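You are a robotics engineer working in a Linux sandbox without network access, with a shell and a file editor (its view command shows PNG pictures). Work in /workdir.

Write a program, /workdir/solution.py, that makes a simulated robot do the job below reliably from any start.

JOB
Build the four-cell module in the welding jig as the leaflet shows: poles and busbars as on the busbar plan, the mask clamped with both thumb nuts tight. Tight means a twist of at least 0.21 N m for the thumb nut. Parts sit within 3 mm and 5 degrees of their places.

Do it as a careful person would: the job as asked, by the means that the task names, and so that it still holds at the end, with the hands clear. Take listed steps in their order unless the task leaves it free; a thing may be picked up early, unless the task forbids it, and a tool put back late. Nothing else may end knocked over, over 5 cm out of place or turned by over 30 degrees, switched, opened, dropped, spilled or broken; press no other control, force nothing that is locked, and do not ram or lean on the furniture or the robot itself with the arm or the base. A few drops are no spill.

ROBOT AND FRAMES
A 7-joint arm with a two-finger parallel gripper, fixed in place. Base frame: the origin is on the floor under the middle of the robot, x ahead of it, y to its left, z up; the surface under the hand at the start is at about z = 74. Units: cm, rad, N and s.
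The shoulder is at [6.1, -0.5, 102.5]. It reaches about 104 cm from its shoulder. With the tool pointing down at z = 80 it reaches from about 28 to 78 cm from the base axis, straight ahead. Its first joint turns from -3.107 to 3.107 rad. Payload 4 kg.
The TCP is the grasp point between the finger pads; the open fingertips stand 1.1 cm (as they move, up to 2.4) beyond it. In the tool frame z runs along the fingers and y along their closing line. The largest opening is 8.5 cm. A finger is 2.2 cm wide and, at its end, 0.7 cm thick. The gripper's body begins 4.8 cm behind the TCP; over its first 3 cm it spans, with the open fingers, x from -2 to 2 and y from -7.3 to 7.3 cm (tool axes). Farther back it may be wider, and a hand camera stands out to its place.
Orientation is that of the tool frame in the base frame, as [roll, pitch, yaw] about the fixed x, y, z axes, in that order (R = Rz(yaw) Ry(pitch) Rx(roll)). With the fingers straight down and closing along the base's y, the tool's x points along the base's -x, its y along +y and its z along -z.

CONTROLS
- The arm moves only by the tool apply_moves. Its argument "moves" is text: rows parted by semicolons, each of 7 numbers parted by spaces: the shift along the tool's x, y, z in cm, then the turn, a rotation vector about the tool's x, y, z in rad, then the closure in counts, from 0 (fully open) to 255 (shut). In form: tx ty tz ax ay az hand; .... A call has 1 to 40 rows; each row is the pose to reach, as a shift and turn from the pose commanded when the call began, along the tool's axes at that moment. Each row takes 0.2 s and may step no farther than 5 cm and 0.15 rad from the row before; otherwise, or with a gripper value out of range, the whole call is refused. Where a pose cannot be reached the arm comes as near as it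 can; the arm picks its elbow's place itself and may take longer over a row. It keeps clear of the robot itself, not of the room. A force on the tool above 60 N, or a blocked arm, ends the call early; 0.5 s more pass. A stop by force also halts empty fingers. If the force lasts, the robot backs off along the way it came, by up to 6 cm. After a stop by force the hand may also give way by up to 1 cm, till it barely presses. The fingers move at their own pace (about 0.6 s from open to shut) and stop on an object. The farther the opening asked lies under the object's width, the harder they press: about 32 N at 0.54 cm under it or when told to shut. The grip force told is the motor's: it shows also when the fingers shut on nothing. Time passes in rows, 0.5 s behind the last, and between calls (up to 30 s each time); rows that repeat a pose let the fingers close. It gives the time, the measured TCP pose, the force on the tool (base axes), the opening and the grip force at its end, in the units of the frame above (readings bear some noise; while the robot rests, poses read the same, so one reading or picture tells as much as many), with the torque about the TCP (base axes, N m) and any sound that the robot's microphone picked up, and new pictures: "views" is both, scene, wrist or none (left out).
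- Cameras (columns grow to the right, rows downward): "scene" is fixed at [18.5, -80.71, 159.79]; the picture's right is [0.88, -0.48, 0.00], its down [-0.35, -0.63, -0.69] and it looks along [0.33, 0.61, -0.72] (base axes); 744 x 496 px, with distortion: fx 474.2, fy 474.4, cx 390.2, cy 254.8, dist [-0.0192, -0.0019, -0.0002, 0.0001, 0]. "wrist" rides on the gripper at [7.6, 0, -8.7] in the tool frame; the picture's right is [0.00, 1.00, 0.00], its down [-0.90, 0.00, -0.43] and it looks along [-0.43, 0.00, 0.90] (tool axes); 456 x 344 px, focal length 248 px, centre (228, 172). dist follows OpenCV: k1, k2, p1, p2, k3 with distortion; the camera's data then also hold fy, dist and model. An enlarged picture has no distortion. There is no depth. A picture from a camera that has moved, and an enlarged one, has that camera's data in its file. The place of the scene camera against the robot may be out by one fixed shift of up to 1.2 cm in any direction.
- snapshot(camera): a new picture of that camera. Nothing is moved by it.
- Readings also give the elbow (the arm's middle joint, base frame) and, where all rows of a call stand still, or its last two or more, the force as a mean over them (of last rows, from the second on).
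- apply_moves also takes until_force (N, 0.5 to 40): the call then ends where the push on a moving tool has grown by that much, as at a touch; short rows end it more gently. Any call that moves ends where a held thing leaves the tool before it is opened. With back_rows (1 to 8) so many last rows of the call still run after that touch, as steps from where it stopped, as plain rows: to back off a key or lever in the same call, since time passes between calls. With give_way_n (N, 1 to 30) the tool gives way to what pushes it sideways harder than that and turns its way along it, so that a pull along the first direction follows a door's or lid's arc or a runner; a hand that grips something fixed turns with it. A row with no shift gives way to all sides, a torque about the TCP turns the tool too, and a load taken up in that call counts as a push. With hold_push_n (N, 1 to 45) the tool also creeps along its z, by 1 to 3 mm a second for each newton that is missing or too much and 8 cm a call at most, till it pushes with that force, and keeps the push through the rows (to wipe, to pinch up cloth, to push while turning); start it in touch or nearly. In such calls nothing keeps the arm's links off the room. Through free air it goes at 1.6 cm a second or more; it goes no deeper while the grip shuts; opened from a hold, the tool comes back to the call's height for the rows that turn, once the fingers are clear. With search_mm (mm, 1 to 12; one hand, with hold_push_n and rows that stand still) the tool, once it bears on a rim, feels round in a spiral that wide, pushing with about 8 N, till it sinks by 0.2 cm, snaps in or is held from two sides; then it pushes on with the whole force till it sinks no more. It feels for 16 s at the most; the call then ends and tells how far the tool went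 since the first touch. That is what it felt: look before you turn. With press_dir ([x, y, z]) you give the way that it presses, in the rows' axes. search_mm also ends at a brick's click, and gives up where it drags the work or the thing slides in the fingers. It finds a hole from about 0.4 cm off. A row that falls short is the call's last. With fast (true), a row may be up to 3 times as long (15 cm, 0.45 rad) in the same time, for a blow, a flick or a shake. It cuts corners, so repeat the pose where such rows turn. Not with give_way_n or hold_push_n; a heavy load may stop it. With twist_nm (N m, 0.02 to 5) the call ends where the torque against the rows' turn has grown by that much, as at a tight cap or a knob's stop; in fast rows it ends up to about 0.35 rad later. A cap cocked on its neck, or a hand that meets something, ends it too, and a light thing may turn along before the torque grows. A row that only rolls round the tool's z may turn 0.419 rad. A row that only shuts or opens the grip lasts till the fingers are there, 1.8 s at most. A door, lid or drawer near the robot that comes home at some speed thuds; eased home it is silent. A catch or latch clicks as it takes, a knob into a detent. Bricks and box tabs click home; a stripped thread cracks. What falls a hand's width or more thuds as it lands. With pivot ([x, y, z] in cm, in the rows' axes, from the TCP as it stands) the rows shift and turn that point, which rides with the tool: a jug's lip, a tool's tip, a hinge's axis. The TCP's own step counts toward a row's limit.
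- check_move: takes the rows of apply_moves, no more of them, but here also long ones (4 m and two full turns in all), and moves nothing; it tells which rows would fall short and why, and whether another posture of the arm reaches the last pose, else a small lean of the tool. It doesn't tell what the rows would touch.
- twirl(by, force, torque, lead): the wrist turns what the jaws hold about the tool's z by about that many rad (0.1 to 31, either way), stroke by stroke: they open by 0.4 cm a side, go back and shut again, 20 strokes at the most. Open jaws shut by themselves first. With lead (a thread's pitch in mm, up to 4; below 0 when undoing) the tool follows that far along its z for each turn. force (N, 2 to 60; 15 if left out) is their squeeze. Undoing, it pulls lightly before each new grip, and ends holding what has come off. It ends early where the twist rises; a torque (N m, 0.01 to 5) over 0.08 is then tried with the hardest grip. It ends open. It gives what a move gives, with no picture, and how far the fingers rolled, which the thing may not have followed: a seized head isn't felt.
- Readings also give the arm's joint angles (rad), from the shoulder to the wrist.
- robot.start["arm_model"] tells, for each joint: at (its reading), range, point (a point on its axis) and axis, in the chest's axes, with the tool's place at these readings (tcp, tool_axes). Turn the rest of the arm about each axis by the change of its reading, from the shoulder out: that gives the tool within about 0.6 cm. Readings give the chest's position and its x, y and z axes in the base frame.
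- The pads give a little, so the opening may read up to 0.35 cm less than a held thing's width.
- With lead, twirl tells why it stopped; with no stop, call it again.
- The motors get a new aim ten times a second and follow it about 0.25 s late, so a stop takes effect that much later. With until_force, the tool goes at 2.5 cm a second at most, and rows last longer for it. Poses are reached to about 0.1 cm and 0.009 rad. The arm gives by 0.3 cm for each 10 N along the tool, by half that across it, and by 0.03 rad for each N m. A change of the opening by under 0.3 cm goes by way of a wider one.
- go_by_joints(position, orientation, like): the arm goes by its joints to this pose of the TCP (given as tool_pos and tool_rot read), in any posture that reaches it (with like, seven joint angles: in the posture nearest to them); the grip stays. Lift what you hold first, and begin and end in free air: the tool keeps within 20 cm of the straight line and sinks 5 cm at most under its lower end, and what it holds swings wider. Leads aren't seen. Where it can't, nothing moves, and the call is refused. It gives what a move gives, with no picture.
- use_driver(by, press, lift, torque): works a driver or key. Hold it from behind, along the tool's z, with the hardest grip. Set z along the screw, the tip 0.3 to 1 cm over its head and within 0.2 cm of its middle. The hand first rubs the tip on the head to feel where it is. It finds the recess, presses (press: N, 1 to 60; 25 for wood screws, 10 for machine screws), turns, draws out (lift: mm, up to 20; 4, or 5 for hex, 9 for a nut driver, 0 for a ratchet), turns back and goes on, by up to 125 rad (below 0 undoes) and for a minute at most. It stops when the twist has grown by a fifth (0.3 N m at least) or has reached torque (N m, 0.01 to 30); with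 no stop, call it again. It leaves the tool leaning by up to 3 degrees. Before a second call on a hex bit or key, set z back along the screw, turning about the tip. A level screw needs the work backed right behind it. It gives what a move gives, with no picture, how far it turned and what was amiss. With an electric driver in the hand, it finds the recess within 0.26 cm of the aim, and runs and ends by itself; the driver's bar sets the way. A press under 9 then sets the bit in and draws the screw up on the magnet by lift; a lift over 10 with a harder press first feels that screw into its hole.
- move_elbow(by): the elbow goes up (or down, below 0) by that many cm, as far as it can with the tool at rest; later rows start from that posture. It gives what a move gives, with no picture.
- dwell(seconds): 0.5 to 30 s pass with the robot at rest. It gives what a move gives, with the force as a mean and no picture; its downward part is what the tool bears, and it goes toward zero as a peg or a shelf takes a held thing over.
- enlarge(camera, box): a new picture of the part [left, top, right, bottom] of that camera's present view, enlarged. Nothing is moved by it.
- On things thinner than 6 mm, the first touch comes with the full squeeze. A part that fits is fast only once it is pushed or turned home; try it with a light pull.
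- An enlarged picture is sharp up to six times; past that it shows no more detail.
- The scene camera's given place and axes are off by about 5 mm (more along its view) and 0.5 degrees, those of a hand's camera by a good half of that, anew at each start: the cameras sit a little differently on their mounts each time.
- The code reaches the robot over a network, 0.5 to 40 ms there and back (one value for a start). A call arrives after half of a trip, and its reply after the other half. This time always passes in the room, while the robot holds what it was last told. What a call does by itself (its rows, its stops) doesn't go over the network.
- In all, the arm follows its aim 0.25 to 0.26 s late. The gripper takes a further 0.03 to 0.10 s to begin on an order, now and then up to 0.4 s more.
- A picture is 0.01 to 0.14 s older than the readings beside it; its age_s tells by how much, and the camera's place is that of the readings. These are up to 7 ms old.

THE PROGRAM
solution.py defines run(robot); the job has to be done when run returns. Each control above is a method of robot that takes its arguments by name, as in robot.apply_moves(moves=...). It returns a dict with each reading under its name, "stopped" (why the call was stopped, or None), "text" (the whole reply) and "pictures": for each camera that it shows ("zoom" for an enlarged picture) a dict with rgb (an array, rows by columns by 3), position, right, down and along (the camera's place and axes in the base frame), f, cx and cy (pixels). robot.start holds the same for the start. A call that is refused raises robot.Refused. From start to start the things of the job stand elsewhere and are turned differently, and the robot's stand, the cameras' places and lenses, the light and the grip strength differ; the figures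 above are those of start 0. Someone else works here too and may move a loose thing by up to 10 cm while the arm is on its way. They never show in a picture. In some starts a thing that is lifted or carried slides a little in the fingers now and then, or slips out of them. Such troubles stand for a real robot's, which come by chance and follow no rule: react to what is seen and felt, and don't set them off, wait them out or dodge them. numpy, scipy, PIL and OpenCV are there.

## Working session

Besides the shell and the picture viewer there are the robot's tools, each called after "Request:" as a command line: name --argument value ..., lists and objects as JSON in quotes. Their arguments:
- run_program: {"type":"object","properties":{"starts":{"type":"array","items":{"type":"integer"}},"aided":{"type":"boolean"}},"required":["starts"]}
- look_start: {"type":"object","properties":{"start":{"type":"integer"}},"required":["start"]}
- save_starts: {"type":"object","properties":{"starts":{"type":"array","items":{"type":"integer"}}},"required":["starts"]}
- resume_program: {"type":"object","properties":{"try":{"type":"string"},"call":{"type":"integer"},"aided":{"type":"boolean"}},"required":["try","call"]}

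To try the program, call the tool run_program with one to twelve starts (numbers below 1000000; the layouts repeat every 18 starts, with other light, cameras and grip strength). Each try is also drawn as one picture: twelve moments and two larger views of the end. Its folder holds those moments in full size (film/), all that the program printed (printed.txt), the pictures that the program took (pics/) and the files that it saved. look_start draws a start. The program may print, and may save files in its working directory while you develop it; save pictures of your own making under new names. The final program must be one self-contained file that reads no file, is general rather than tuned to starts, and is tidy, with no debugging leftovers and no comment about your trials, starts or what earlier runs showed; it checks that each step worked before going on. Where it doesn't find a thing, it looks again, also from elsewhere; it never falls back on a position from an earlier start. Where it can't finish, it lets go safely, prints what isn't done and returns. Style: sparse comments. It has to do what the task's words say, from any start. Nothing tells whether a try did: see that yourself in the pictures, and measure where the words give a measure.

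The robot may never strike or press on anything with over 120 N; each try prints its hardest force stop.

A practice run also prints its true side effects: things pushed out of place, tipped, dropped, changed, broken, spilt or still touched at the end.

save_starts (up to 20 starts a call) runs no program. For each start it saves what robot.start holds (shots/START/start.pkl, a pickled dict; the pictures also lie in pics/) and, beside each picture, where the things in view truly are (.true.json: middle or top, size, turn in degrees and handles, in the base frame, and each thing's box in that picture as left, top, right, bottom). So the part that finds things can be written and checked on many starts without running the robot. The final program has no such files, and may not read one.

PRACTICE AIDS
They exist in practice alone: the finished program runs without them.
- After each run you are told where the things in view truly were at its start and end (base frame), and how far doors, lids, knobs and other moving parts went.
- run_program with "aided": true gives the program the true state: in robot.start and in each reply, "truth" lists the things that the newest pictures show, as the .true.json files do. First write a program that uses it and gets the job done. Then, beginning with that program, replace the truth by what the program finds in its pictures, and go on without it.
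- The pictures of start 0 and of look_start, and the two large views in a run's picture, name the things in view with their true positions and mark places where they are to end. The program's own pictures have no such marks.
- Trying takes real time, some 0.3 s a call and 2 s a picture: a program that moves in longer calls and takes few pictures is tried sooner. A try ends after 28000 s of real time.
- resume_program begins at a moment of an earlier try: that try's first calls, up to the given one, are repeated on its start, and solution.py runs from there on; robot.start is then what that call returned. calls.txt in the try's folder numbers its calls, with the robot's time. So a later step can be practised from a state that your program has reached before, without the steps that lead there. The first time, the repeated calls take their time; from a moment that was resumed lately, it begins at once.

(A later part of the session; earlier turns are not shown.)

```bash
cd /workdir/dev; cat a_base.py b_arm.py g_move.py
```

```text
"""Builds the four-cell module in the welding jig. Units: cm, rad, N."""
import collections
import copy
import functools
import itertools

import cv2
import numpy as np
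from scipy.sparse.csgraph import dijkstra
from scipy.spatial.distance import cdist
from scipy.spatial.transform import Rotation

PI = np.pi
EX, EY, EZ = np.eye(3)


class Trouble(Exception):
    """A step did not work out; `place` is where things may have changed."""

    def __init__(self, message, place=None):
        super().__init__(message)
        self.place = place


# ---------------------------------------------------------------- geometry

def unit(v):
    v = np.asarray(v, float)
    return v / np.maximum(np.linalg.norm(v, axis=-1, keepdims=True), 1e-12)


def wrap(angle):
    return (angle + PI) % (2 * PI) - PI


def rot(vector):
    return cv2.Rodrigues(np.asarray(vector, float))[0]


def rotvec(matrix):
    return Rotation.from_matrix(matrix).as_rotvec()


def pose(position=(0, 0, 0), rotation=None):
    T = np.eye(4)
    T[:3, 3] = position
    if rotation is not None:
        T[:3, :3] = rotation
    return T


def inv(T):
    return pose(-T[:3, :3].T @ T[:3, 3], T[:3, :3].T)


def apply(T, points):
    return np.asarray(points, float) @ T[:3, :3].T + T[:3, 3]


def shifted(T, shift):
    return pose(T[:3, 3] + shift, T[:3, :3])


def turned(T, vector, about):
    R = rot(vector)
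    return pose(about + R @ (T[:3, 3] - about), R @ T[:3, :3])


def gap(A, B):
    """Distance and angle between two poses."""
    cosine = (np.trace(A[:3, :3].T @ B[:3, :3]) - 1) / 2
    return np.linalg.norm(A[:3, 3] - B[:3, 3]), np.arccos(np.clip(cosine, -1, 1))


def blend(A, B, share):
    R = rot(share * rotvec(B[:3, :3] @ A[:3, :3].T)) @ A[:3, :3]
    return pose(A[:3, 3] + share * (B[:3, 3] - A[:3, 3]), R)


def dense(path, step=1.0):
    """The poses of a path with others between them."""
    poses = [path[0]]
    for A, B in zip(path, path[1:]):
        distance, angle = gap(A, B)
        count = int(max(distance, angle * 12) / step) + 1
        poses += [blend(A, B, (i + 1) / count) for i in range(count)]
    return np.array(poses)


def backed(T, distance):
    return shifted(T, -distance * T[:3, 2])


def lean(T):
    """The angle between a tool pose and straight down."""
    return np.arccos(np.clip(-T[..., 2, 2], -1, 1))


def axes(z, y):
    z = unit(z)
    y = unit(y - np.dot(y, z) * z)
    return np.column_stack([np.cross(y, z), y, z])


def heading(angle):
    return np.array([np.cos(angle), np.sin(angle), 0.0])


def aligning(a, b):
    """The smallest turn that takes direction a to direction b."""
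    axis = np.cross(a, b)
    return unit(axis) * np.arctan2(np.linalg.norm(axis), np.dot(a, b))


# ---------------------------------------------------------------- the arm

MAX_OPENING = 8.5
CAMERA_MOUNT = pose([7.64, 0, -8.64], axes([-0.4305, 0, 0.9026], np.array([-0.9026, 0, -0.4305])))


def closure(opening):
    return int(round(np.interp(opening, [0, 0.81, 1.87, 3.53, 5.23, 6.85, 8.51], [255, 230, 200, 150, 100, 50, 0])))


def tip_reach(opening):
    """How far the fingertips stand beyond the TCP."""
    return np.sqrt(5.715 ** 2 - (opening / 2 - 0.5) ** 2) - 3.25


class Arm:
    """Moves to poses given in the base frame and keeps track of the commanded pose."""

    def __init__(self, robot):
        self.robot = robot
        self.reply = robot.start
        self.aim = self.measured()
        self.grip, self.trail = closure(self.width), []
        model = robot.start["arm_model"]
        points = np.array(model["point"])
        self.shoulder = np.array(robot.start["chest position"]) + points[1] * [1, 0, 1]
        self.upper = np.linalg.norm(points[3] - points[1])
        self.fore = np.linalg.norm(points[5] - points[3])
        self.hand = np.linalg.norm(np.array(model["tcp"]) - points[5])

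    @property
    def width(self):
        return self.reply["width"]

    @property
    def force(self):
        return np.array(self.reply["ft_force"])

    def measured(self):
        return pose(self.reply["tool_pos"], Rotation.from_euler("xyz", self.reply["tool_rot"]).as_matrix())

    def forearm(self, position, z):
        """Shoulder-to-wrist distance and the forearm's direction, with the elbow up."""
        span = position - self.hand * z - self.shoulder
        length = np.linalg.norm(span)
        along = span / length
        up = unit(EZ - along[2] * along)
        cosine = np.clip((self.fore ** 2 + length ** 2 - self.upper ** 2) / (2 * self.fore * length), -1, 1)
        return length, along * cosine - up * np.sqrt(1 - cosine ** 2)

    def spin(self, T):
        """About the last joint's angle at this pose."""
        z = T[:3, 2]
        hinge = unit(np.cross(z, self.forearm(T[:3, 3], z)[1]))
        return -np.arctan2(np.cross(hinge, T[:3, 1]) @ z, hinge @ T[:3, 1])

    def with_spin(self, position, z, spin):
        hinge = unit(np.cross(z, self.forearm(position, z)[1]))
        return pose(position, axes(z, rot(-spin * z) @ hinge))

    def reaches(self, T, margin=0.0):
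        position, z = T[:3, 3], T[:3, 2]
        length, forearm = self.forearm(position, z)
        bend = np.arccos(np.clip(forearm @ z, -1, 1))
        wrist = (position - self.hand * z - self.shoulder) * [1, 1, 0]
        camera = apply(T, CAMERA_MOUNT[:3, 3])
        return bool(25.5 + margin < length < self.upper + self.fore - 0.7 - margin and 0.4 + 0.07 * margin < bend < 1.95
                    and np.linalg.norm(wrist) > 15 + 1.5 * margin
                    and unit(np.cross(z, forearm)) @ unit(np.cross(wrist, EZ)) > 0.12 * margin
                    and min(np.linalg.norm((p - self.shoulder)[:2]) for p in (position, camera)) > 17)

    def allows(self, T, margin=0.0):
        return self.reaches(T, margin) and abs(self.spin(T)) < 2.85

    def outward(self, position):
        return unit((position - self.shoulder) * [1, 1, 0])

    def present_spin(self):
        joint = self.reply["joint angles"][6]
        return joint + wrap(self.spin(self.aim) - joint)

    def twisted(self):
        """Whether the shoulder or the wrist has swung over to its other side, where the joints soon run out."""
        _, shoulder, upper, _, fore, wrist, _ = self.reply["joint angles"]
        return abs(upper) > (0.8 if shoulder < 0 else 2.0) or abs(fore) > 2.0 or wrist < 0

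    def untwist(self, position):
        """Goes by the joints to the usual posture: elbow up, tool straight down."""
        out = self.outward(position)
        angles = Rotation.from_matrix(self.with_spin(position, -EZ, 0)[:3, :3]).as_euler("xyz")
        self.call("go_by_joints", position=position.tolist(), orientation=angles.tolist(),
                  like=[float(np.arctan2(out[1], out[0])), 0.25, 0, 1.4, 0, 1.5, 0])
        self.aim = self.measured()

    def call(self, control, **arguments):
        try:
            self.reply = getattr(self.robot, control)(**arguments)
        except self.robot.Refused as refusal:
            raise Trouble("a call was refused (%s)" % refusal)
        return self.reply

    def send(self, poses, grips=None, **options):
        """One call of rows. Returns whether it ran to its end."""
        start, rows = self.aim, []
        for T, grip in zip(poses, grips or [self.grip] * len(poses)):
            step = inv(start) @ T
            rows.append("%.4f %.4f %.4f %.5f %.5f %.5f %d" % (*step[:3, 3], *rotvec(step[:3, :3]), grip))
            self.grip = grip
        self.call("apply_moves", moves="; ".join(rows), **options)
        fine = not self.reply["stopped"] and "out of reach" not in self.reply["text"]
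        if fine and gap(self.measured(), poses[-1])[0] > 0.4:
            self.rest(1.0)
        now = self.measured()
        distance, angle = gap(now, poses[-1])
        if not fine or distance > 1.0 or angle > 0.06:
            self.aim = now
            self.trail = [start] + poses[:int(np.argmin([gap(now, T)[0] for T in poses]))]
            return False
        self.aim = poses[-1] if np.linalg.norm(self.force) > 5 else blend(poses[-1], now, 0.15)
        return True

    def follow(self, path, speed=3.5, **options):
        """Runs along a dense list of poses, easing in and out; speed is in cm a row."""
        poses = [self.aim] + list(path)
        lengths = [max(d / speed, a / min(0.135, speed * 0.06), 1e-6)
                   for d, a in (gap(A, B) for A, B in zip(poses, poses[1:]))]
        marks = np.r_[0, np.cumsum(lengths)]
        count = int(np.ceil(marks[-1] + (2 if speed > 1 and marks[-1] > 0.3 else 0)))
        pace = np.minimum(np.minimum(np.arange(1, count + 1), np.arange(count, 0, -1)) / 3, 1)
        if speed <= 1:
            pace[:] = 1
        rows = []
        for mark in np.cumsum(pace) / pace.sum() * marks[-1]:
            i = min(np.searchsorted(marks, mark, side="right"), len(lengths)) - 1
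            rows.append(blend(poses[i], poses[i + 1], (mark - marks[i]) / lengths[i]))
        return all(self.send(rows[i:i + 40], **options) for i in range(0, len(rows), 40))

    def arc(self, A, B, spin_a, spin_b, bow=(0, 0)):
        """Poses from A to B round the shoulder, the last joint turning evenly; bow bends them outward and up."""
        a, b = A[:3, 3] - self.shoulder, B[:3, 3] - self.shoulder
        ends = np.array([[np.hypot(v[0], v[1]), np.arctan2(v[1], v[0]), v[2]] for v in (a, b)])
        za, zb = (rot(-end[1] * EZ) @ T[:3, 2] for end, T in zip(ends, (A, B)))
        count = int(max(np.linalg.norm(a - b) / 3, abs(spin_a - spin_b) / 0.15, np.linalg.norm(za - zb) / 0.1)) + 1
        path = []
        for share in np.arange(1, count + 1) / count:
            bend = np.sin(PI * share) ** 0.7 * np.array([bow[0], 0, bow[1]])
            radius, angle, height = ends[0] + share * (ends[1] - ends[0]) + bend
            z = rot(angle * EZ) @ unit(za + share * (zb - za))
            path.append(self.with_spin(self.shoulder + radius * heading(angle) + height * EZ, z,
                                       spin_a + share * (spin_b - spin_a)))
        return path

    def set_opening(self, opening):
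        self.send([self.aim] * 3, [closure(opening)] * 3)

    def twirl(self, angle, torque, pitch):
        """Turns what is between the fingers along its thread. Returns how far, and whether the torque was met."""
        reply = self.call("twirl", by=float(angle), force=15, torque=torque, lead=float(np.copysign(10 * pitch, angle)))
        self.aim, self.grip = self.measured(), closure(self.width)
        return abs(reply["fingers rolled"]), "torque asked" in (reply["stopped"] or "")

    def rest(self, seconds=0.5):
        """Stands still; returns the mean force on the tool."""
        return np.array(self.call("dwell", seconds=seconds)["mean force"])



# ---------------------------------------------------------------- moving about and looking

CRUISE, BERTH = 19.0, 3.5


class Mover:
    """Takes the hand across the table, clear of what stands there, and keeps the bench up to date."""

    def __init__(self, robot):
        self.robot, self.arm, self.bench = robot, Arm(robot), Bench()
        self.held = self.leads = None
        self.setbacks = 0

    def room(self, poses, opening, held=None, but=None, cap=3.0):
        """The gap that the hand and what it holds leave at each of the poses."""
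        scene = self.bench.scene(but)
        gaps = clearance(hand_shape(opening, True), poses, scene, cap)
        return gaps if held is None else np.minimum(gaps, clearance(held.shape, poses @ held.T, scene, cap))

    def way_up(self, T, opening, held=None, but=None):
        """A path from T to the height at which the hand crosses the table, or None."""
        low = lowest(hand_shape(opening, True), T)
        if held is not None:
            low = min(low, lowest(held.shape, T @ held.T))
        rise = self.bench.ground + CRUISE - low
        if rise <= 0:
            return [T]
        inward = -self.arm.outward(T[:3, 3])
        ways = [[rise * EZ]] + [[min(first, rise) * EZ, rise * EZ + back * inward]
                                for back in (4, 8, 13, 18) for first in (12, 7, 3, 0.5)]
        ways.insert(5, [rise * T[:3, 2] / min(T[2, 2], -0.5)])
        ways += [[rise * EZ + back * inward] for back in (6, 12, -6)]
        best, best_gap = None, -0.15
        for way in ways:
            path = [T] + [shifted(T, shift) for shift in way]
            if all(self.arm.reaches(P) for P in path[1:]):
                poses = dense(path)
                gaps = self.room(poses, opening, held, but)
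                wanted = np.minimum(gaps[0] + 0.08 * np.arange(len(poses)), 1.2)
                if np.all(gaps >= wanted - 0.05):
                    return path
                if gaps.min() - min(gaps[0], 0.3) > best_gap:
                    best, best_gap = path, gaps.min() - min(gaps[0], 0.3)
        return best

    def check_hold(self):
        held = self.held
        if held is not None and (self.arm.width < 0.6 * held.reading - 0.05 or "left" in (self.arm.reply["stopped"] or "")):
            self.held = None
            raise Trouble("the %s slipped out of the fingers" % held.shape.name, apply(self.arm.aim @ held.T, held.shape.middle))

    def go(self, path, speed=3.5, **options):
        """Follows a path; anything but the touch that was asked for is trouble."""
        done = self.arm.follow(path, speed, **options)
        self.check_hold()
        if not done and not options:
            reason = self.arm.reply["stopped"]
            if reason:
                self.arm.follow([T for T in self.arm.trail[::-1] if gap(T, self.arm.aim)[0] < 8], 1.0)
            raise Trouble("the arm was stopped: %s" % (reason or "out of reach"))
        return done

    def untwist(self):
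        """Lifts the hand well clear, as far as the joints allow, and restores the arm's usual posture."""
        arm, ground = self.arm, self.bench.ground
        up = self.way_up(arm.aim, arm.width, self.held) or [arm.aim]
        arm.follow(up + [shifted(up[-1], 6 * EZ)] * arm.reaches(shifted(up[-1], 6 * EZ)))
        out = unit(arm.outward(arm.aim[:3, 3]) * [1, 0.5, 0] + 0.5 * EX)
        arm.untwist(arm.shoulder * [1, 1, 0] + 42 * out + (ground + 42) * EZ)
        self.check_hold()

    def crossing(self, up, down, bows, wanted):
        """The route from one path to the end of another, by the first bow that leaves the wanted gap, and its gap."""
        arm, routes = self.arm, []
        spin = arm.present_spin()
        spin += wrap(arm.spin(up[-1]) - spin)
        for bow in bows:
            path = arm.arc(up[-1], down[-1], spin, arm.spin(down[-1]), bow)
            least = self.room(np.array(path), arm.width, self.held, cap=wanted).min()
            routes.append((up[1:] + path + down[-2::-1], least - 2 * (not all(map(arm.reaches, path[:-1])))))
            if routes[-1][1] >= wanted:
                break
        return max(routes, key=lambda route: round(route[1], 1))

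    def until_clear(self, path):
        """The beginning of a path, up to where the hand and what it holds are well clear of everything."""
        poses = dense(path)
        clear = self.room(poses, self.arm.width, self.held, cap=BERTH + 1) > BERTH + 0.3
        return list(poses[:np.argmax(clear) + 1]) if clear.any() else path

    def side_way(self, T):
        """A level route to T that takes the held part round the taller things and not over them; or None."""
        arm = self.arm
        start = shifted(arm.aim, 2 * EZ)
        xs, ys = (range(min(0, int(end)) - 17, max(0, int(end)) + 18) for end in (start - T)[:2, 3])
        poses = np.array([T] + [shifted(T, [x, y, 0]) for x in xs for y in ys if x or y])
        gaps = self.room(poses, arm.width, self.held)
        inset = self.bench.inset((poses @ self.held.T)[:, :2, 3])
        free = np.array([fine and arm.allows(P, 0.5) for P, fine in zip(poses, (gaps > 1.2) & (inset > 4))])
        if not free[0]:
            return None
        costs = (1 + (3 - gaps) ** 3 + 0.1 * np.maximum(20 - inset, 0))[free]
        poses, lengths = poses[free], cdist(*[poses[free, :3, 3]] * 2)
        onward = dijkstra(lengths * (lengths < 2.3) * costs, indices=0, return_predecessors=True)[1]
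        entries = [k for k in np.argsort(np.linalg.norm((poses - start)[:, :2, 3], axis=1) + costs) if onward[k] >= 0]
        for k in entries[:300:10]:
            path = [start] + arm.arc(start, poses[k], arm.present_spin(), arm.spin(poses[k]))
            if all(map(arm.reaches, path)) and self.room(dense(path), arm.width, self.held).min() > 1:
                while k:
                    k = onward[k]
                    path.append(poses[k])
                return path
        return None

    def travel(self, T, low=False):
        """Crosses the table to T; low, by a direct way if there is one, so that what is held has less far to fall."""
        arm = self.arm
        if arm.twisted():
            self.untwist()
        # A separator bounces far when it falls from a height.
        path = low and self.held.shape is SEPARATOR and self.side_way(T)
        if path:
            self.go(path, 1.5)
            return
        up, down = (self.way_up(P, arm.width, self.held) for P in (arm.aim, T))
        if down is None:
            raise Trouble("there is no free way to the place")
        up, least, wanted = up or [arm.aim, backed(arm.aim, 10)], 0, BERTH
        if low:
            ends = self.until_clear(up), self.until_clear(down)
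            wanted = np.clip(self.room(ends[1][-1][None], arm.width, self.held, cap=9)[0] - 0.3, 2.2, BERTH)
            path, least = self.crossing(*ends, ((0, 0), (0, 3), (0, 6), (0, 10)), wanted)
        if least < wanted:
            path, least = self.crossing(up, down, ((0, 0), (0, 4), (-6, 2), (-6, 8), (6, 4), (-14, 6), (-14, 14)), 1.8)
        if least < -1.7:
            raise Trouble("there is no free way across the table")
        self.go(path, 3.5 if self.held is None or self.held.firm else 1.5)

    def picture(self, target=None, radius=None):
        """The wrist camera's whole view, or the part of it round a point."""
        if target is None:
            return View(self.robot.snapshot(camera="wrist")["pictures"]["wrist"], self.arm.width)
        whole = self.robot.start["pictures"]["wrist"]
        size = np.array(whole["rgb"].shape[1::-1])
        local = apply(inv(self.arm.measured() @ CAMERA_MOUNT @ View.fix), target)
        half = np.clip(radius / local[2] * whole["f"] / size[1], 1 / 12, 0.5) * size
        centre = np.clip(local[:2] / local[2] * whole["f"] + size / 2, half, size - half)
        box = np.round(np.r_[centre - half, centre + half]).astype(int).tolist()
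        return View(self.robot.enlarge(camera="wrist", box=box)["pictures"]["zoom"], self.arm.width)

    def viewpoint(self, target, distance, spin, slant=(0, 0)):
        """A tool pose from which the camera looks at the target; slant leans the tool outward and to the left."""
        out = self.arm.outward(target)
        for farther, more in itertools.product((0, 5, 10), (0, 0.2, -0.2, 0.4, 0.6)):
            z = unit(-EZ + (slant[0] + more) * out + slant[1] * np.cross(EZ, out))
            T = self.arm.with_spin(target - 18 * z, z, spin)
            T = shifted(T, target - apply(T @ CAMERA_MOUNT, (distance + farther) * unit([0, -0.12, 1])))
            if self.arm.allows(T, 0.5) and self.room(T[None], MAX_OPENING)[0] > 2.5 and self.way_up(T, MAX_OPENING):
                return T
        return None

    def look_round(self, target, distance, stations, shots):
        """Pictures from several sides; a station is (spin, slant) and a shot is (point, radius)."""
        if abs(stations[0][0] - self.arm.present_spin()) > abs(stations[-1][0] - self.arm.present_spin()):
            stations = stations[::-1]
        views = []
        for spin, slant in stations:
            T = self.viewpoint(target, distance, spin, slant)
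            if T is not None:
                self.travel(T)
                self.arm.rest()
                views += [self.picture(*shot) for shot in shots]
        return views

    def survey(self, radius=46, turn=0.0):
        """Pictures of the whole table, in two sweeps that look opposite ways."""
        arm = self.arm
        sweeps = [[(angle, PI / 2 + turn) for angle in (1.0, 0.6, 0.15, -0.3, -0.75)],
                  [(angle, -PI / 2 + turn) for angle in (-1.15, -0.7, -0.25, 0.2, 0.65)]]
        views = []
        for angle, spin in sum(sweeps[::-1] if arm.present_spin() < 0 else sweeps, []):
            centre = np.r_[arm.shoulder[:2], self.bench.ground + 39]
            poses = np.array([arm.with_spin(centre + radius * heading(share * angle), -EZ, spin) for share in (1, 0.85, 0.7)])
            self.travel(poses[np.argmax(np.minimum(self.room(poses, MAX_OPENING), 1))])
            views.append(self.picture())
        return views

    def calibrate(self, overview):
        """Fixes the jig's place and the camera's seat on the hand from close views of the jig."""
        bench = self.bench
        middle = apply(bench.jig.T, [-0.5, 0, 4])
        stations = [(-2.2, (0.3, 0)), (-1.3, (0, 0.4)), (-0.4, (-0.15, -0.3)), (0.4, (0.45, 0)), (1.3, (0, -0.4)),
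                    (2.2, (0, 0.25))]
        views = self.look_round(middle, 29, stations, [(middle, 12)])
        bench.align([bench.jig, bench.tray, bench.rack], views + overview, (1.2, 0.7, 0.4, 0.2, 0.12, 0.1),
                    LEVEL + [0, 0, 0.3, 0, 0, 0], 0.54)
        if min(bench.tray.score, bench.rack.score) < 0.3:
            raise Trouble("the tray or the rack is not clearly in sight")
        bench.table.T[2, 3] = bench.jig.T[2, 3] - 1.2
        bench.tray.T[2, 3] = bench.rack.T[2, 3] = bench.ground + 0.8

    def look_again(self, place, distance=30, reach=28):
        """Looks at a part of the table from all round, forgets what has gone and finds what is missing."""
        bench = self.bench
        self.arm.set_opening(MAX_OPENING)
        middle = np.r_[place[:2], bench.ground + 4]
        stations = [(-2.2, (0.3, 0)), (-0.8, (0, 0.25)), (0.8, (0, -0.25)), (2.2, (0.1, 0))]
        views = self.look_round(middle, distance, stations, [(), (middle, 10)])
        if not views:
            return
        whole, close = views[::2], views[1::2]
        bench.review_signs(whole)
        for body in [body for body in bench.loose if np.linalg.norm((body.middle - middle)[:2]) < 16]:
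            bench.review(close if body.shape in SMALL else whole, [body])
        for tumbled in (False, True):
            bench.find_parts([shape for shape in STOCK if shape not in SMALL], whole, middle, 14, tumbled, 4)
            bench.find_parts(SMALL, close, middle, 14, tumbled, 4)
            if reach > 14:
                bench.find_parts(STOCK, whole, middle, reach, tumbled, 4)

    def search_table(self):
        """Looks for missing parts all over the table, from high up."""
        bench = self.bench
        self.arm.set_opening(MAX_OPENING)
        views = self.survey(52, 0.5)
        bench.review_signs(views)
        bench.review(views, [body for body in bench.loose if body.shape not in SMALL])
        for tumbled in (False, True):
            bench.find_parts(STOCK, views, tumbled=tumbled, beyond=4)

    def hunt(self, shape):
        """Looks for a lost part where it was last seen, where it is kept, from high up, and patch by patch."""
        bench = self.bench
        if not self.leads:
            seen = [doubt.middle for doubt in bench.doubts if doubt.shape is shape]
            patches = [patch for step in (20, 17) for patch in bench.places(step, beyond=-4)]
            self.leads = iter(seen[:-3:-1] + [bench.holder(shape).middle, None] + patches)
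        for place in self.leads:
            if place is None:
                self.search_table()
            else:
                self.look_again(place, 26, 14)
            if any(body.shape is shape for body in bench.loose):
                return

    def take_stock(self):
        bench = self.bench
        self.arm.set_opening(MAX_OPENING)
        views = self.survey(turn=0.2 * self.setbacks)
        bench.find_fixtures(views)
        bench.find_parts([CELL, PLATE], views)
        self.calibrate(views)
        bench.find_parts([COVER, MASK, NUT], views)
        for holder, place, shapes in ((bench.rack, [6, -5, 5], [SEPARATOR]), (bench.tray, [-6.5, 0, 0.7], BUSBARS)):
            middle = apply(holder.T, place)
            close = self.look_round(middle, 27, [(-1.4, (0, 0)), (0.1, (0.25, 0)), (1.5, (0, 0))], [(middle, 13)])
            bench.find_parts(shapes, close, middle, 13)
        bench.find_parts([CELL, PLATE, COVER, MASK], views, tumbled=True)
        for holder in (bench.rack, bench.tray):
            if holder in map(bench.holder, bench.lacking(STOCK)):
                self.look_again(holder.middle)
        if bench.lacking(STOCK):
            self.search_table()
```

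```bash
cd /workdir/dev; cat h_plan.py
```

```text
# ---------------------------------------------------------------- choosing a grip

Grip = collections.namedtuple("Grip", "T width rough", defaults=[False])
Pick = collections.namedtuple("Pick", "grip opening run merit squeeze", defaults=[MAX_OPENING])

# The grip in which a part is fitted: the fingertips' height on it, the closing direction and the width.
FITTING = {CELL: (7.6, EY, 5.4), PLATE: (7.6, EY, 6.2), SEPARATOR: (7.6, EX, 0.3), COVER: (-0.15, EY, 5.4),
           MASK: (0.8, EY, 5.4), NUT: (0.3, EY, 2.72), LINK: (0.12, EY, 1.8), RED_BAR: (0.12, EY, 1.8),
           BLACK_BAR: (0.12, EY, 1.8)}
MAX_LEAN, EASY_LEAN = 1.1, 1.0
# How far a part that is set down keeps from other things: by choice, and at a pinch.
MARGINS = (2.0, 0.9)
# A separator that has fallen over is leant between two ribs of the rack, where its top can be gripped. These are
# the gaps between them: x, y and half the width.
RIB_GAPS = [(6, 6, 0.73), (6, -7, 1.2), (6, -3.2, 1.2), (6, 3.5, 1.27)] + [(-6, y, 0.58) for y in (-5, 0, 5)]
UPENDED = pose(SEPARATOR.high[2] * EZ, INVERTED)


def make_grip(tip, approach, closing, width):
    return Grip(pose(tip - tip_reach(width) * approach, axes(approach, closing)), width)


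@functools.cache
def fitting_grips(shape):
    height, closing, width = FITTING[shape]
    turns = np.arange(0, 2 * PI - 0.01, PI / 12 if shape is NUT else PI)
    shifts = (0, 1.5, -1.5, 3, -3) if shape in (COVER, MASK) else (0,)
    slants = (0, 0.2, -0.2, 0.4, -0.4) if shape in (PLATE, COVER, MASK) else (0,)
    heights = (height, 0) if shape is COVER else (height,)
    return [make_grip(np.array([x, 0, z + 1.1 * abs(slant)]) + 1.5 * slant * EX * (shape is PLATE),
                      np.sin(slant) * EX - np.cos(slant) * EZ, rot(turn * EZ) @ closing, width)
            for turn, x, z, slant in itertools.product(turns, shifts, heights, slants)]


# A separator that lies flat is taken by its long edges, with the fingertips level with its underside.
FACE_GRIPS = [make_grip(height * EZ + (0.15 - 1.1 * abs(np.sin(slant))) * face, np.cos(slant) * face + np.sin(slant) * EZ, side, 6.2)
              for face in (EX, -EX) for side in (EY, -EY) for slant in np.arange(-5, 6) * 0.19 for height in (2.9, 4.9, 6.9)]


@functools.cache
def turning_grips(shape):
    """Grips from all sides, for a part that has to be set down anew before it can be fitted."""
    size = shape.high - shape.low
    if shape is NUT:
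        holds = [(heading(angle), size[0], NUT_HEAD) for angle in np.arange(0, PI, PI / 12)]
        holds.append((EZ, size[2], 0.84 * EZ))
    elif shape in BUSBARS:
        holds = [(EX, size[0], 0.1 * EZ), (EY, size[1], 0.45 * EZ), (EZ, size[2], 0.55 * EZ)]
        holds += [(EY, size[1], np.array([x, 0, 0.1])) for x in (0.6, -0.6)]
    elif shape in (COVER, MASK):
        holds = [(EY, size[1], np.array([x, 0, shape.blocks[0, 2]])) for x in (0, 3, -3, 6, -6)]
    else:
        holds = [(axis, axis @ size, height * EZ) for axis in (EX, EY) for height in (8.6, 7.0, 5.5, 3.5)]
    if shape is SEPARATOR:
        holds += [(EX, size[0], np.array([0, y, z])) for y in (2.2, -2.2) for z in np.linspace(0.9, 8.9, 5)]
        holds += [(axis, axis @ size, 1.2 * EZ) for axis in (EX, EY)]
    grips = FACE_GRIPS * (shape is SEPARATOR)
    for (closing, width, centre), side, beyond in itertools.product(holds, (1, -1), (1.2, 0.7, 0.2, -0.1, -0.5)):
        for angle in np.arange(0, 2 * PI - 0.01, PI / 16):
            approach = rot(angle * closing) @ (EX if closing[2] else -EZ)
            if shape is SEPARATOR and abs(approach[0] * (centre - shape.middle)[2]) > 2.2:
                continue
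            if beyond > -0.2 or np.abs(approach).max() < 0.9 and shape.radius > 5:
                grips.append(make_grip(centre + beyond * approach, approach, side * closing, width))
    if shape in BUSBARS:
        for y, slant, side in itertools.product((0, 0.5, -0.5, 0.9, -0.9), np.arange(-5, 6) * PI / 16, (1, -1)):
            tip = np.array([0, y, 0.27 + 1.1 * abs(np.sin(slant))])
            if y * np.sign(slant) > 1.1 * abs(np.sin(slant)) - 0.75:
                grips.append(make_grip(tip, np.sin(slant) * EY - np.cos(slant) * EZ, side * EX, 0.89))
    return [grip for grip in grips if between_pads(shape, inv(grip.T), grip.width, 0.25)[0]
            and not (edge_on(shape, grip.width) and lowest(shape, inv(grip.T)) < -2)]


@functools.cache
def skew_grips(shape):
    """Grips on two opposite edges of a part that lies flat and is too far off for the hand to stand square."""
    if shape is SEPARATOR:
        return []
    centre, half = shape.blocks[0, :3], shape.blocks[0, 3:6]
    along, through = (EX, EZ) if shape in (COVER, MASK) else (EZ, EX)
    grips = []
    for skew, slant, shift, face in itertools.product((0.12, -0.12, 0.2, -0.2, 0.27, -0.27, 0.34, -0.34),
                                                      np.arange(-3, 4) * 0.2, np.arange(-2, 3) * 0.25, (1, -1)):
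        closing, inward = (rot(skew * along) @ axis for axis in (EY, face * through))
        edge = np.sign(closing) * half * (1 - along)
        upper = -edge * np.sign(face * through @ edge) @ inward
        for bite, side in itertools.product((0.9, 0.5), (1, -1)):
            width = 2 * edge @ closing - max(-2 * upper - bite, 0) * np.tan(abs(skew))
            tip = centre + shift * half * along + (upper + bite - 1.1 * abs(np.sin(slant))) * inward
            grips.append(make_grip(tip, np.cos(slant) * inward + np.sin(slant) * along, side * closing, width))
    return grips


@functools.cache
def rough_grips(shape):
    """Grips at any angle round a small part, which turns as the fingers shut on it."""
    grips = []
    for (_, closing, approach), beyond in itertools.product(Rotation.random(2500, 0).as_matrix(), (0.9, 0.5, 0.2)):
        width = 2.9 if shape is NUT else np.ptp(shape.corners @ closing)
        grips.append(make_grip(shape.middle + beyond * approach, approach, closing, width)._replace(rough=True))
    return grips


def rests(shape):
    """The ways in which a part may be left on the table, the most useful first."""
    if shape is SEPARATOR:
        # Left aslant on one edge, a separator sinks onto its face as the fingers withdraw.
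        return [ON_FACE, ON_FACE.T] + [rot(slant * EY) @ rot(k * PI / 2 * EX) for k in (1, -1, 0, 2) for slant in (0.7, -0.7)]
    if shape in (CELL, PLATE):
        return [UPRIGHT, ON_FACE, ON_FACE.T, ON_EDGE, ON_EDGE.T]
    if shape in BUSBARS:
        # Left aslant on one end, a busbar settles flat.
        return [rot(slant * EY) for slant in (0, 0.6, -0.6, 1.0, -1.0)] + [ON_EDGE, ON_EDGE.T]
    return [UPRIGHT, INVERTED] if shape is MASK else [UPRIGHT, ON_EDGE, ON_EDGE.T]


def can_leave(shape, grip, rest, most=MAX_LEAN):
    """Whether a part in this grip can be left on the table that way up, with the hand leaning by no more than most."""
    P, fall = pose(rotation=rest), 0.9 if shape in BUSBARS else 0.3
    return lean(P @ grip.T) < most and lowest(hand_shape(grip.width, True), P @ grip.T) > lowest(shape, P) - fall


@functools.cache
def righting_grips(shape, upness):
    """The grips in which a part can be left more nearly upright than it is."""
    better = [rest for rest in rests(shape) if rest[2, 2] > upness + 0.05]
    return [grip for grip in turning_grips(shape) if any(can_leave(shape, grip, rest, EASY_LEAN) for rest in better)]


# A mask that lies upside down is lifted by one end till it hangs, and then swings between the pads by so much.
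END_GRIPS = [make_grip(np.array([x, 0, 1.82]), EZ, side, 5.4) for x in (9, -9) for side in (EY, -EY)]
HANG, SWING = 24.0, 2.3


def swung(grip, angle):
    """What an end grip becomes when the mask's far end swings away from the hand."""
    pivot = apply(grip.T, (tip_reach(grip.width) - 0.4) * EZ)
    return Grip(turned(grip.T, angle * unit(np.cross(pivot[0] * EX, grip.T[:3, 2])), pivot), grip.width)


class Planner(Mover):
    """Decides how a part is gripped and where it is carried to."""

    def __init__(self, robot):
        super().__init__(robot)
        self.failed, self.goals, self.leanings = [], [], {}

    def rated(self, body, grip):
        """The pick with this grip on the body where it is, or None."""
        T = body.T @ grip.T
        if lean(T) > MAX_LEAN or not self.arm.allows(T, 0.3) or self.room(T[None], grip.width, but=body)[0] < -0.08:
            return None
        if body.shape is not NUT and clearance(hand_shape(grip.width + 0.15, True), T, [body])[0] < 0:
            return None
        depth = tip_reach(grip.width) - lowest(body.shape, inv(grip.T))
        run = min(depth, 4.5) + 1.2
        poses = np.array([backed(T, d) for d in np.arange(0.25, run + 0.5, 0.75)])
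        options = []
        for spare in (2.2, 1.5, 1.0, 0.6):
            opening = min(grip.width + spare, MAX_OPENING)
            options.append((min(self.room(poses, opening, but=body).min(), (opening - grip.width) / 2), opening))
        play, opening = max(options, key=lambda option: round(option[0], 1))
        if play < 0.05 or not self.arm.reaches(poses[-1]):
            return None
        off_centre = np.linalg.norm(apply(inv(grip.T), body.shape.middle)[:2])
        bite, skew = min(depth, 2.5), np.arccos(min(np.abs(grip.T[:3, 1]).max(), 1))
        if body.shape is NUT:
            # The round head is lost as soon as its widest line slides off the pads.
            reserve = tip_reach(grip.width) - apply(inv(grip.T), NUT_HEAD)[2] + 0.54 * np.abs(grip.T[2, 1:3]).sum()
            bite, skew = 3 * min(reserve, 1.3) - 1.5, 0
        failures = sum(np.dot(gap(T, other), (1, 5)) < 3 for other in self.failed)
        return Pick(grip, opening, run, 2 * min(play, 0.7) + 0.5 * bite - 0.12 * off_centre - 3 * skew
                    - 0.1 * abs(self.arm.spin(T)) - lean(T) ** 2 - 0.6 * failures)

    def picks(self, body, grips):
        """The picks that these grips allow; setbacks shuffle their merits, so that another one gets tried."""
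        luck = np.random.default_rng(self.setbacks).normal(size=len(grips)) * 0.12 * min(self.setbacks, 2.5)
        picks = [(self.rated(body, grip), bonus) for grip, bonus in zip(grips, luck)]
        return [pick._replace(merit=pick.merit + bonus) for pick, bonus in picks if pick is not None]

    def feasible(self, body, pick):
        T = body.T @ pick.grip.T
        return (self.way_up(backed(T, pick.run), pick.opening) is not None
                and self.way_up(T, pick.grip.width, Body(body.shape, inv(pick.grip.T)), body) is not None)

    def leads_on(self, body, P):
        """Whether the body, if it were left at P, could be gripped to be fitted or to be turned a better way up."""
        P = self.settled(body.shape, P)
        if P[2, 2] > (0.5 if body.shape is SEPARATOR else 0.9):
            grips = (grip for grip in fitting_grips(body.shape) if lean(P @ grip.T) < MAX_LEAN
                     and (not self.goals or any(self.seat_merit(seat, grip, body) is not None for seat in self.goals)))
        elif body.shape is MASK:
            grips = END_GRIPS
        elif body.shape is SEPARATOR:
            grips = (grip for grip in FACE_GRIPS if lean(P @ grip.T) < EASY_LEAN and self.place_to_lean(body, grip) is not None)
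        else:
            grips = [grip for grip in righting_grips(body.shape, round(P[2, 2], 1)) if lean(P @ grip.T) < EASY_LEAN]
        T, body.T = body.T, P
        picks = (self.rated(body, grip) for grip in grips)
        result = any(pick is not None and self.feasible(body, pick)
                     and (grips is not END_GRIPS or self.place_to_lay(body, pick, MARGINS[1]) is not None) for pick in picks)
        body.T = T
        return result

    def free_spots(self, body, margin):
        """Bare places on the table within easy reach, the roomiest first; the smaller the margin, the more."""
        bench = self.bench
        places = bench.places(1 + margin)
        places = places[bench.inset(places) > 2 + 3 * margin]
        reach = np.linalg.norm(places - self.arm.shoulder[:2], axis=1)
        points = np.column_stack([places, np.full(len(places), bench.ground + 0.4)])
        others = [other for other in bench.scene(body) if other is not bench.table]
        free = clearance(DOT, placed(DOT, points, UPRIGHT), others, 10)
        score = free - 0.25 * np.maximum(np.abs(reach - 51) - 7, 0) - 0.08 * np.linalg.norm(points - body.middle, axis=1)
        score -= 0.4 * np.maximum(places[:, 1] - bench.border[:, 1].max() + 22, 0)
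        score[(free < 2 + margin) | (reach > 68) | (reach < 28)] = -np.inf
        spots = []
        while len(spots) < 32 / margin ** 2 and np.isfinite(score.max()):
            spots.append(points[np.argmax(score)] - 0.4 * EZ)
            score[np.linalg.norm(points - spots[-1], axis=1) < 4 * margin] = -np.inf
        return np.reshape(spots, (-1, 3))

    def resting_poses(self, body, rest, margin):
        """The poses in which the body could lie on the table that way up, the best placed first."""
        shape, bench, spots = body.shape, self.bench, self.free_spots(body, margin)
        yaws = Rotation.from_rotvec(np.arange(0, 2 * PI, PI / 8)[:, None] * EZ).as_matrix()
        poses = placed(shape, np.repeat(spots, len(yaws), 0), np.tile(yaws @ rest, (len(spots), 1, 1)))
        poses[:, 2, 3] = bench.ground - lowest(shape, pose(rotation=rest))
        corners = shape.corners @ poses[:, :2, :3].transpose(0, 2, 1) + poses[:, None, :2, 3]
        inset = bench.inset(corners.reshape(-1, 2)).reshape(-1, 8).min(1)
        others = [other for other in bench.scene(body) if other is not bench.table]
        return poses[(inset > 1.5 * margin) & (clearance(shape, poses, others) > margin)]

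    def resting_place(self, body, grip, poses, margin, dead_ends):
        """The best of these poses in which the part can be left from this grip, or None.

        Poses that lead nowhere are noted in the set dead_ends; with None for it, any pose will do.
        """
        bench, arm, held = self.bench, self.arm, Body(body.shape, inv(grip.T))
        if not len(poses):
            return None
        others = [other for other in bench.scene(body) if other is not bench.table]
        hand = hand_shape(min(grip.width + 1.5, MAX_OPENING), True)
        for distance in (0, 1.5, 3, 5):
            poses = poses[clearance(hand, poses @ backed(grip.T, distance), others, 2) > 0.75 * margin]
        options = [(2 * rank / len(poses) + 0.2 * abs(arm.spin(T)) + arm.outward(P[:3, 3]) @ (P[:3, 2] - T[:3, 2]), rank)
                   for rank, (P, T) in enumerate(zip(poses, poses @ grip.T)) if arm.allows(T, margin)]
        for P in (poses[rank] for _, rank in sorted(options)[:60]):
            if P.tobytes() not in (dead_ends or ()) and self.way_up(shifted(P @ grip.T, 0.4 * EZ), grip.width, held, body):
                if dead_ends is None or self.leads_on(body, P):
                    return P
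                dead_ends.add(P.tobytes())
        return None

    def place_to_lay(self, body, pick, margin):
        """Where the mask, hanging by one end from this grip, can be laid over to lie the right way up; or None."""
        if not self.feasible(body, pick) or not self.arm.reaches(shifted(body.T @ pick.grip.T, HANG * EZ)):
            return None
        grip = swung(pick.grip, SWING)
        poses = self.resting_poses(body, UPRIGHT, margin)
        tools = [pose(apply(P, -0.5 * grip.T[0, 3] * EX), (P @ grip.T)[:3, :3]) for P in poses]
        fine = [all(self.arm.allows(shifted(T, height * EZ), 1) for height in (HANG - 5, HANG + CRUISE)) for T in tools]
        return self.resting_place(body, grip, poses[np.array(fine, bool)], margin, set())

    def leaning_poses(self):
        """The poses in which a separator is put between two ribs of the rack, each with the one in which it then rests."""
        for (x, y, half), side in itertools.product(RIB_GAPS, (1, -1)):
            slant = np.arctan2(2 * half - 0.24, RIB_TOP)
            start, end = (self.bench.rack.T @ pose([x, y - side * (half - 0.12 - 1.7 * steeper), 0.1],
                                                   rot(side * (steeper - slant) * EX) @ QUARTER) for steeper in (0.2, 0))
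            if self.arm.reaches(end @ fitting_grips(SEPARATOR)[0].T, 1):
                yield from ((P, end) for P in (start, start @ HALF_TURN, start @ UPENDED, start @ UPENDED @ HALF_TURN))

    def place_to_lean(self, body, grip):
        """Where else in the rack a separator in this grip can be leant, or None."""
        key = grip.T.tobytes()
        if key not in self.leanings:
            poses = np.reshape([P for P, end in self.leaning_poses() if lean(P @ grip.T) < MAX_LEAN
                                and np.linalg.norm(apply(end, SEPARATOR.middle) - body.middle) > 1], (-1, 4, 4))
            poses = poses[clearance(SEPARATOR, poses, [other for other in self.bench.loose if other is not body]) > 1]
            self.leanings[key] = self.resting_place(body, grip, poses, MARGINS[1], set())
        return self.leanings[key]

    def settled(self, shape, P):
        """The pose that a part takes when it is let go at P, just above what it is to rest on."""
        if shape in BUSBARS and P[2, 2] > 0.4:
            P = levelled(P)
        if shape is SEPARATOR:
            for start, end in self.leaning_poses():
                if np.dot(gap(P, start), (1, 5)) < 2.5:
                    return end
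            foot = min(apply(P, shape.corners), key=lambda corner: corner[2])
            P = turned(P, aligning(P[:3, 0] * np.copysign(1, P[2, 0]), EZ), foot)
        return shifted(P, (self.bench.ground - lowest(shape, P)) * EZ)

    def shift(self, body, picks, rest, dead_ends):
        """The best of the picks in which the body can be left that way up, and the place for it; or None."""
        ranked = sorted((lean(pose(rotation=rest) @ pick.grip.T) ** 2 - pick.merit, i) for i, pick in enumerate(picks)
                        if can_leave(body.shape, pick.grip, rest))
        options = [(cost - 0.25 * margin, i, margin) for margin in MARGINS for cost, i in ranked[:int(30 * margin)]]
        poses = functools.cache(functools.partial(self.resting_poses, body, rest))
        for _, i, margin in sorted(options):
            if self.feasible(body, picks[i]):
                place = self.resting_place(body, picks[i].grip, poses(margin), margin, dead_ends)
                if place is not None:
                    return picks[i], place
        return None

    def seat_merit(self, seat, grip, body):
        """How well a seat suits a grip: the camera sees most from the side of the jig's middle. None if not at all."""
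        T = seat @ grip.T
        if not self.arm.allows(T) or lean(T) > MAX_LEAN or self.room(T[None], grip.width, but=body)[0] < -0.2:
            return None
        toward = (self.bench.jig.T[:3, 3] - T[:3, 3]) @ T[:3, 0]
        return np.clip(0.1 * toward, -0.6, 0.6) - 2 * max(abs(self.arm.spin(T)) - 2.0, 0) - 5 * lean(T)

    def plan(self, body, seats):
        """How to take the body: the pick, and the seat or else the resting place that it is carried to."""
        self.goals, self.leanings = seats, {}
        options = [(pick, seat, self.seat_merit(seat, pick.grip, body))
                   for pick in self.picks(body, fitting_grips(body.shape)) for seat in seats]
        options = [(pick.merit + merit_, pick, seat) for pick, seat, merit_ in options if merit_ is not None]
        for _, pick, seat in sorted(options, key=lambda option: -option[0])[:40]:
            if self.feasible(body, pick):
                return pick, seat, True
        if body.shape is MASK and body.T[2, 2] < -0.99 and lowest(MASK, body.T) < self.bench.ground + 0.4:
            for margin, pick in itertools.product(MARGINS, self.picks(body, END_GRIPS)):
                place = self.place_to_lay(body, pick, margin)
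                if place is not None:
                    return pick._replace(squeeze=0.25), place, False
        # Failing a direct way, it is left any better way up, or moved to a bare place just as it lies.
        better = [rest for rest in rests(body.shape) if rest[2, 2] > body.T[2, 2] + 0.3]
        if body.shape is SEPARATOR:
            better = rests(SEPARATOR) * self.bench.in_the_way(body)
        for grips in (turning_grips, rough_grips if body.shape in SMALL else skew_grips):
            picks = self.picks(body, grips(body.shape))
            for pick in sorted(picks, key=lambda pick: -pick.merit) if body.shape is SEPARATOR else ():
                place = self.place_to_lean(body, pick.grip)
                if place is not None and self.feasible(body, pick):
                    return pick, place, False
            for ways, choosy in ((rests(body.shape), True), (better, False), ([body.T[:3, :3]], True)):
                for rest in ways:
                    found = self.shift(body, picks, rest, set() if choosy else None)
                    if found:
                        return *found, False
        raise Trouble("the %s cannot be gripped where it is" % body.shape.name, body.middle)

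    def grippable(self, body, seats):
        try:
            return bool(self.plan(body, seats))
        except Trouble:
            return False

    def slides(self, body, normal):
        """The shifts by which the body could be slid to a bare place, or after setbacks to any; the best first."""
        bench, shape, random = self.bench, body.shape, np.random.default_rng(self.setbacks)
        others = [other for other in bench.scene(body) if other is not bench.table]
        flat = turned(body.T, aligning(normal, EZ), body.middle)
        flat = shifted(flat, (bench.ground - lowest(shape, flat)) * EZ)
        options = []
        for length, angle in itertools.product((4, 7, 11, 15, 19), np.arange(0, 2 * PI - 0.01, PI / 8)):
            shift, lifted = length * heading(angle), shifted(body.T, 0.15 * EZ)
            gaps, end = clearance(shape, dense([lifted, shifted(lifted, shift)]), others), (body.middle + shift)[:2]
            free = clearance(shape, shifted(flat, shift), others, 4)[0]
            stretch = max(abs(np.linalg.norm(end - self.arm.shoulder[:2]) - 48) - 14, 0)
            if gaps.min() > min(gaps[0], 0) - 0.1 and bench.inset(end[None])[0] > shape.radius + 2 and stretch < 9:
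                if free > 1 or self.setbacks > 1:
                    options.append((0.2 * stretch + (0.1 * length - free if free > 1 else random.uniform(3, 5)), shift))
        shifts = [shift for _, shift in sorted(options, key=lambda option: option[0])[:20]]
        return sorted(shifts, key=lambda shift: not self.leads_on(body, shifted(flat, shift)))

    def plan_slide(self, body):
        """For a part that lies on its face: the pose in which the shut fingers press on it, and the shift."""
        arm, shape = self.arm, body.shape
        size = shape.high - shape.low
        thin, short, long = (body.T[:3, k] * size[k] for k in np.argsort(size))
        thin *= np.sign(thin[2])
        if unit(thin)[2] < (0.95 if shape in SMALL else 0.7) or body.middle[2] > self.bench.ground + 6:
            return None
        spots = [thin / 2 + a * short + b * long for a in (0, 0.25, -0.25) for b in (0, 0.3, -0.3)]
        spots = spots[:1] if shape in SMALL else spots
        ways = [rot(angle * EZ) @ arm.outward(body.middle) for angle in (0, 0.45, -0.45, 0.9, -0.9)]
        for shift in self.slides(body, unit(thin)):
            options = []
            for spot, tilt, way, spin in itertools.product(spots, (0.01, 0.3, 0.7), ways + [-unit(shift)], np.arange(-3, 4) * 0.78):
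                T = arm.with_spin(body.middle + spot, unit(tilt * way - EZ), spin)
                T = shifted(backed(T, tip_reach(0)), T[:3, :2] @ (np.clip(10 * T[2, :2], -1, 1) * (1.1, 0.7)))
                options.append((2 * tilt + 0.1 * abs(spin) + 0.3 * np.linalg.norm(spot) - 0.2 * spot @ unit(shift), T))
            poses = np.array([T for _, T in sorted(options, key=lambda option: option[0])])
            for share in np.linspace(0, 1, 8):
                poses = poses[self.room(pose(share * shift + 0.6 * EZ) @ poses, 0, but=body) > 0.5]
            for T in poses:
                ends = [shifted(T, share * shift + 2 * EZ) for share in (0, 1)]
                if all(arm.allows(P, 1) and self.way_up(P, 0, but=body) for P in ends):
                    return T, shift
        return None
```

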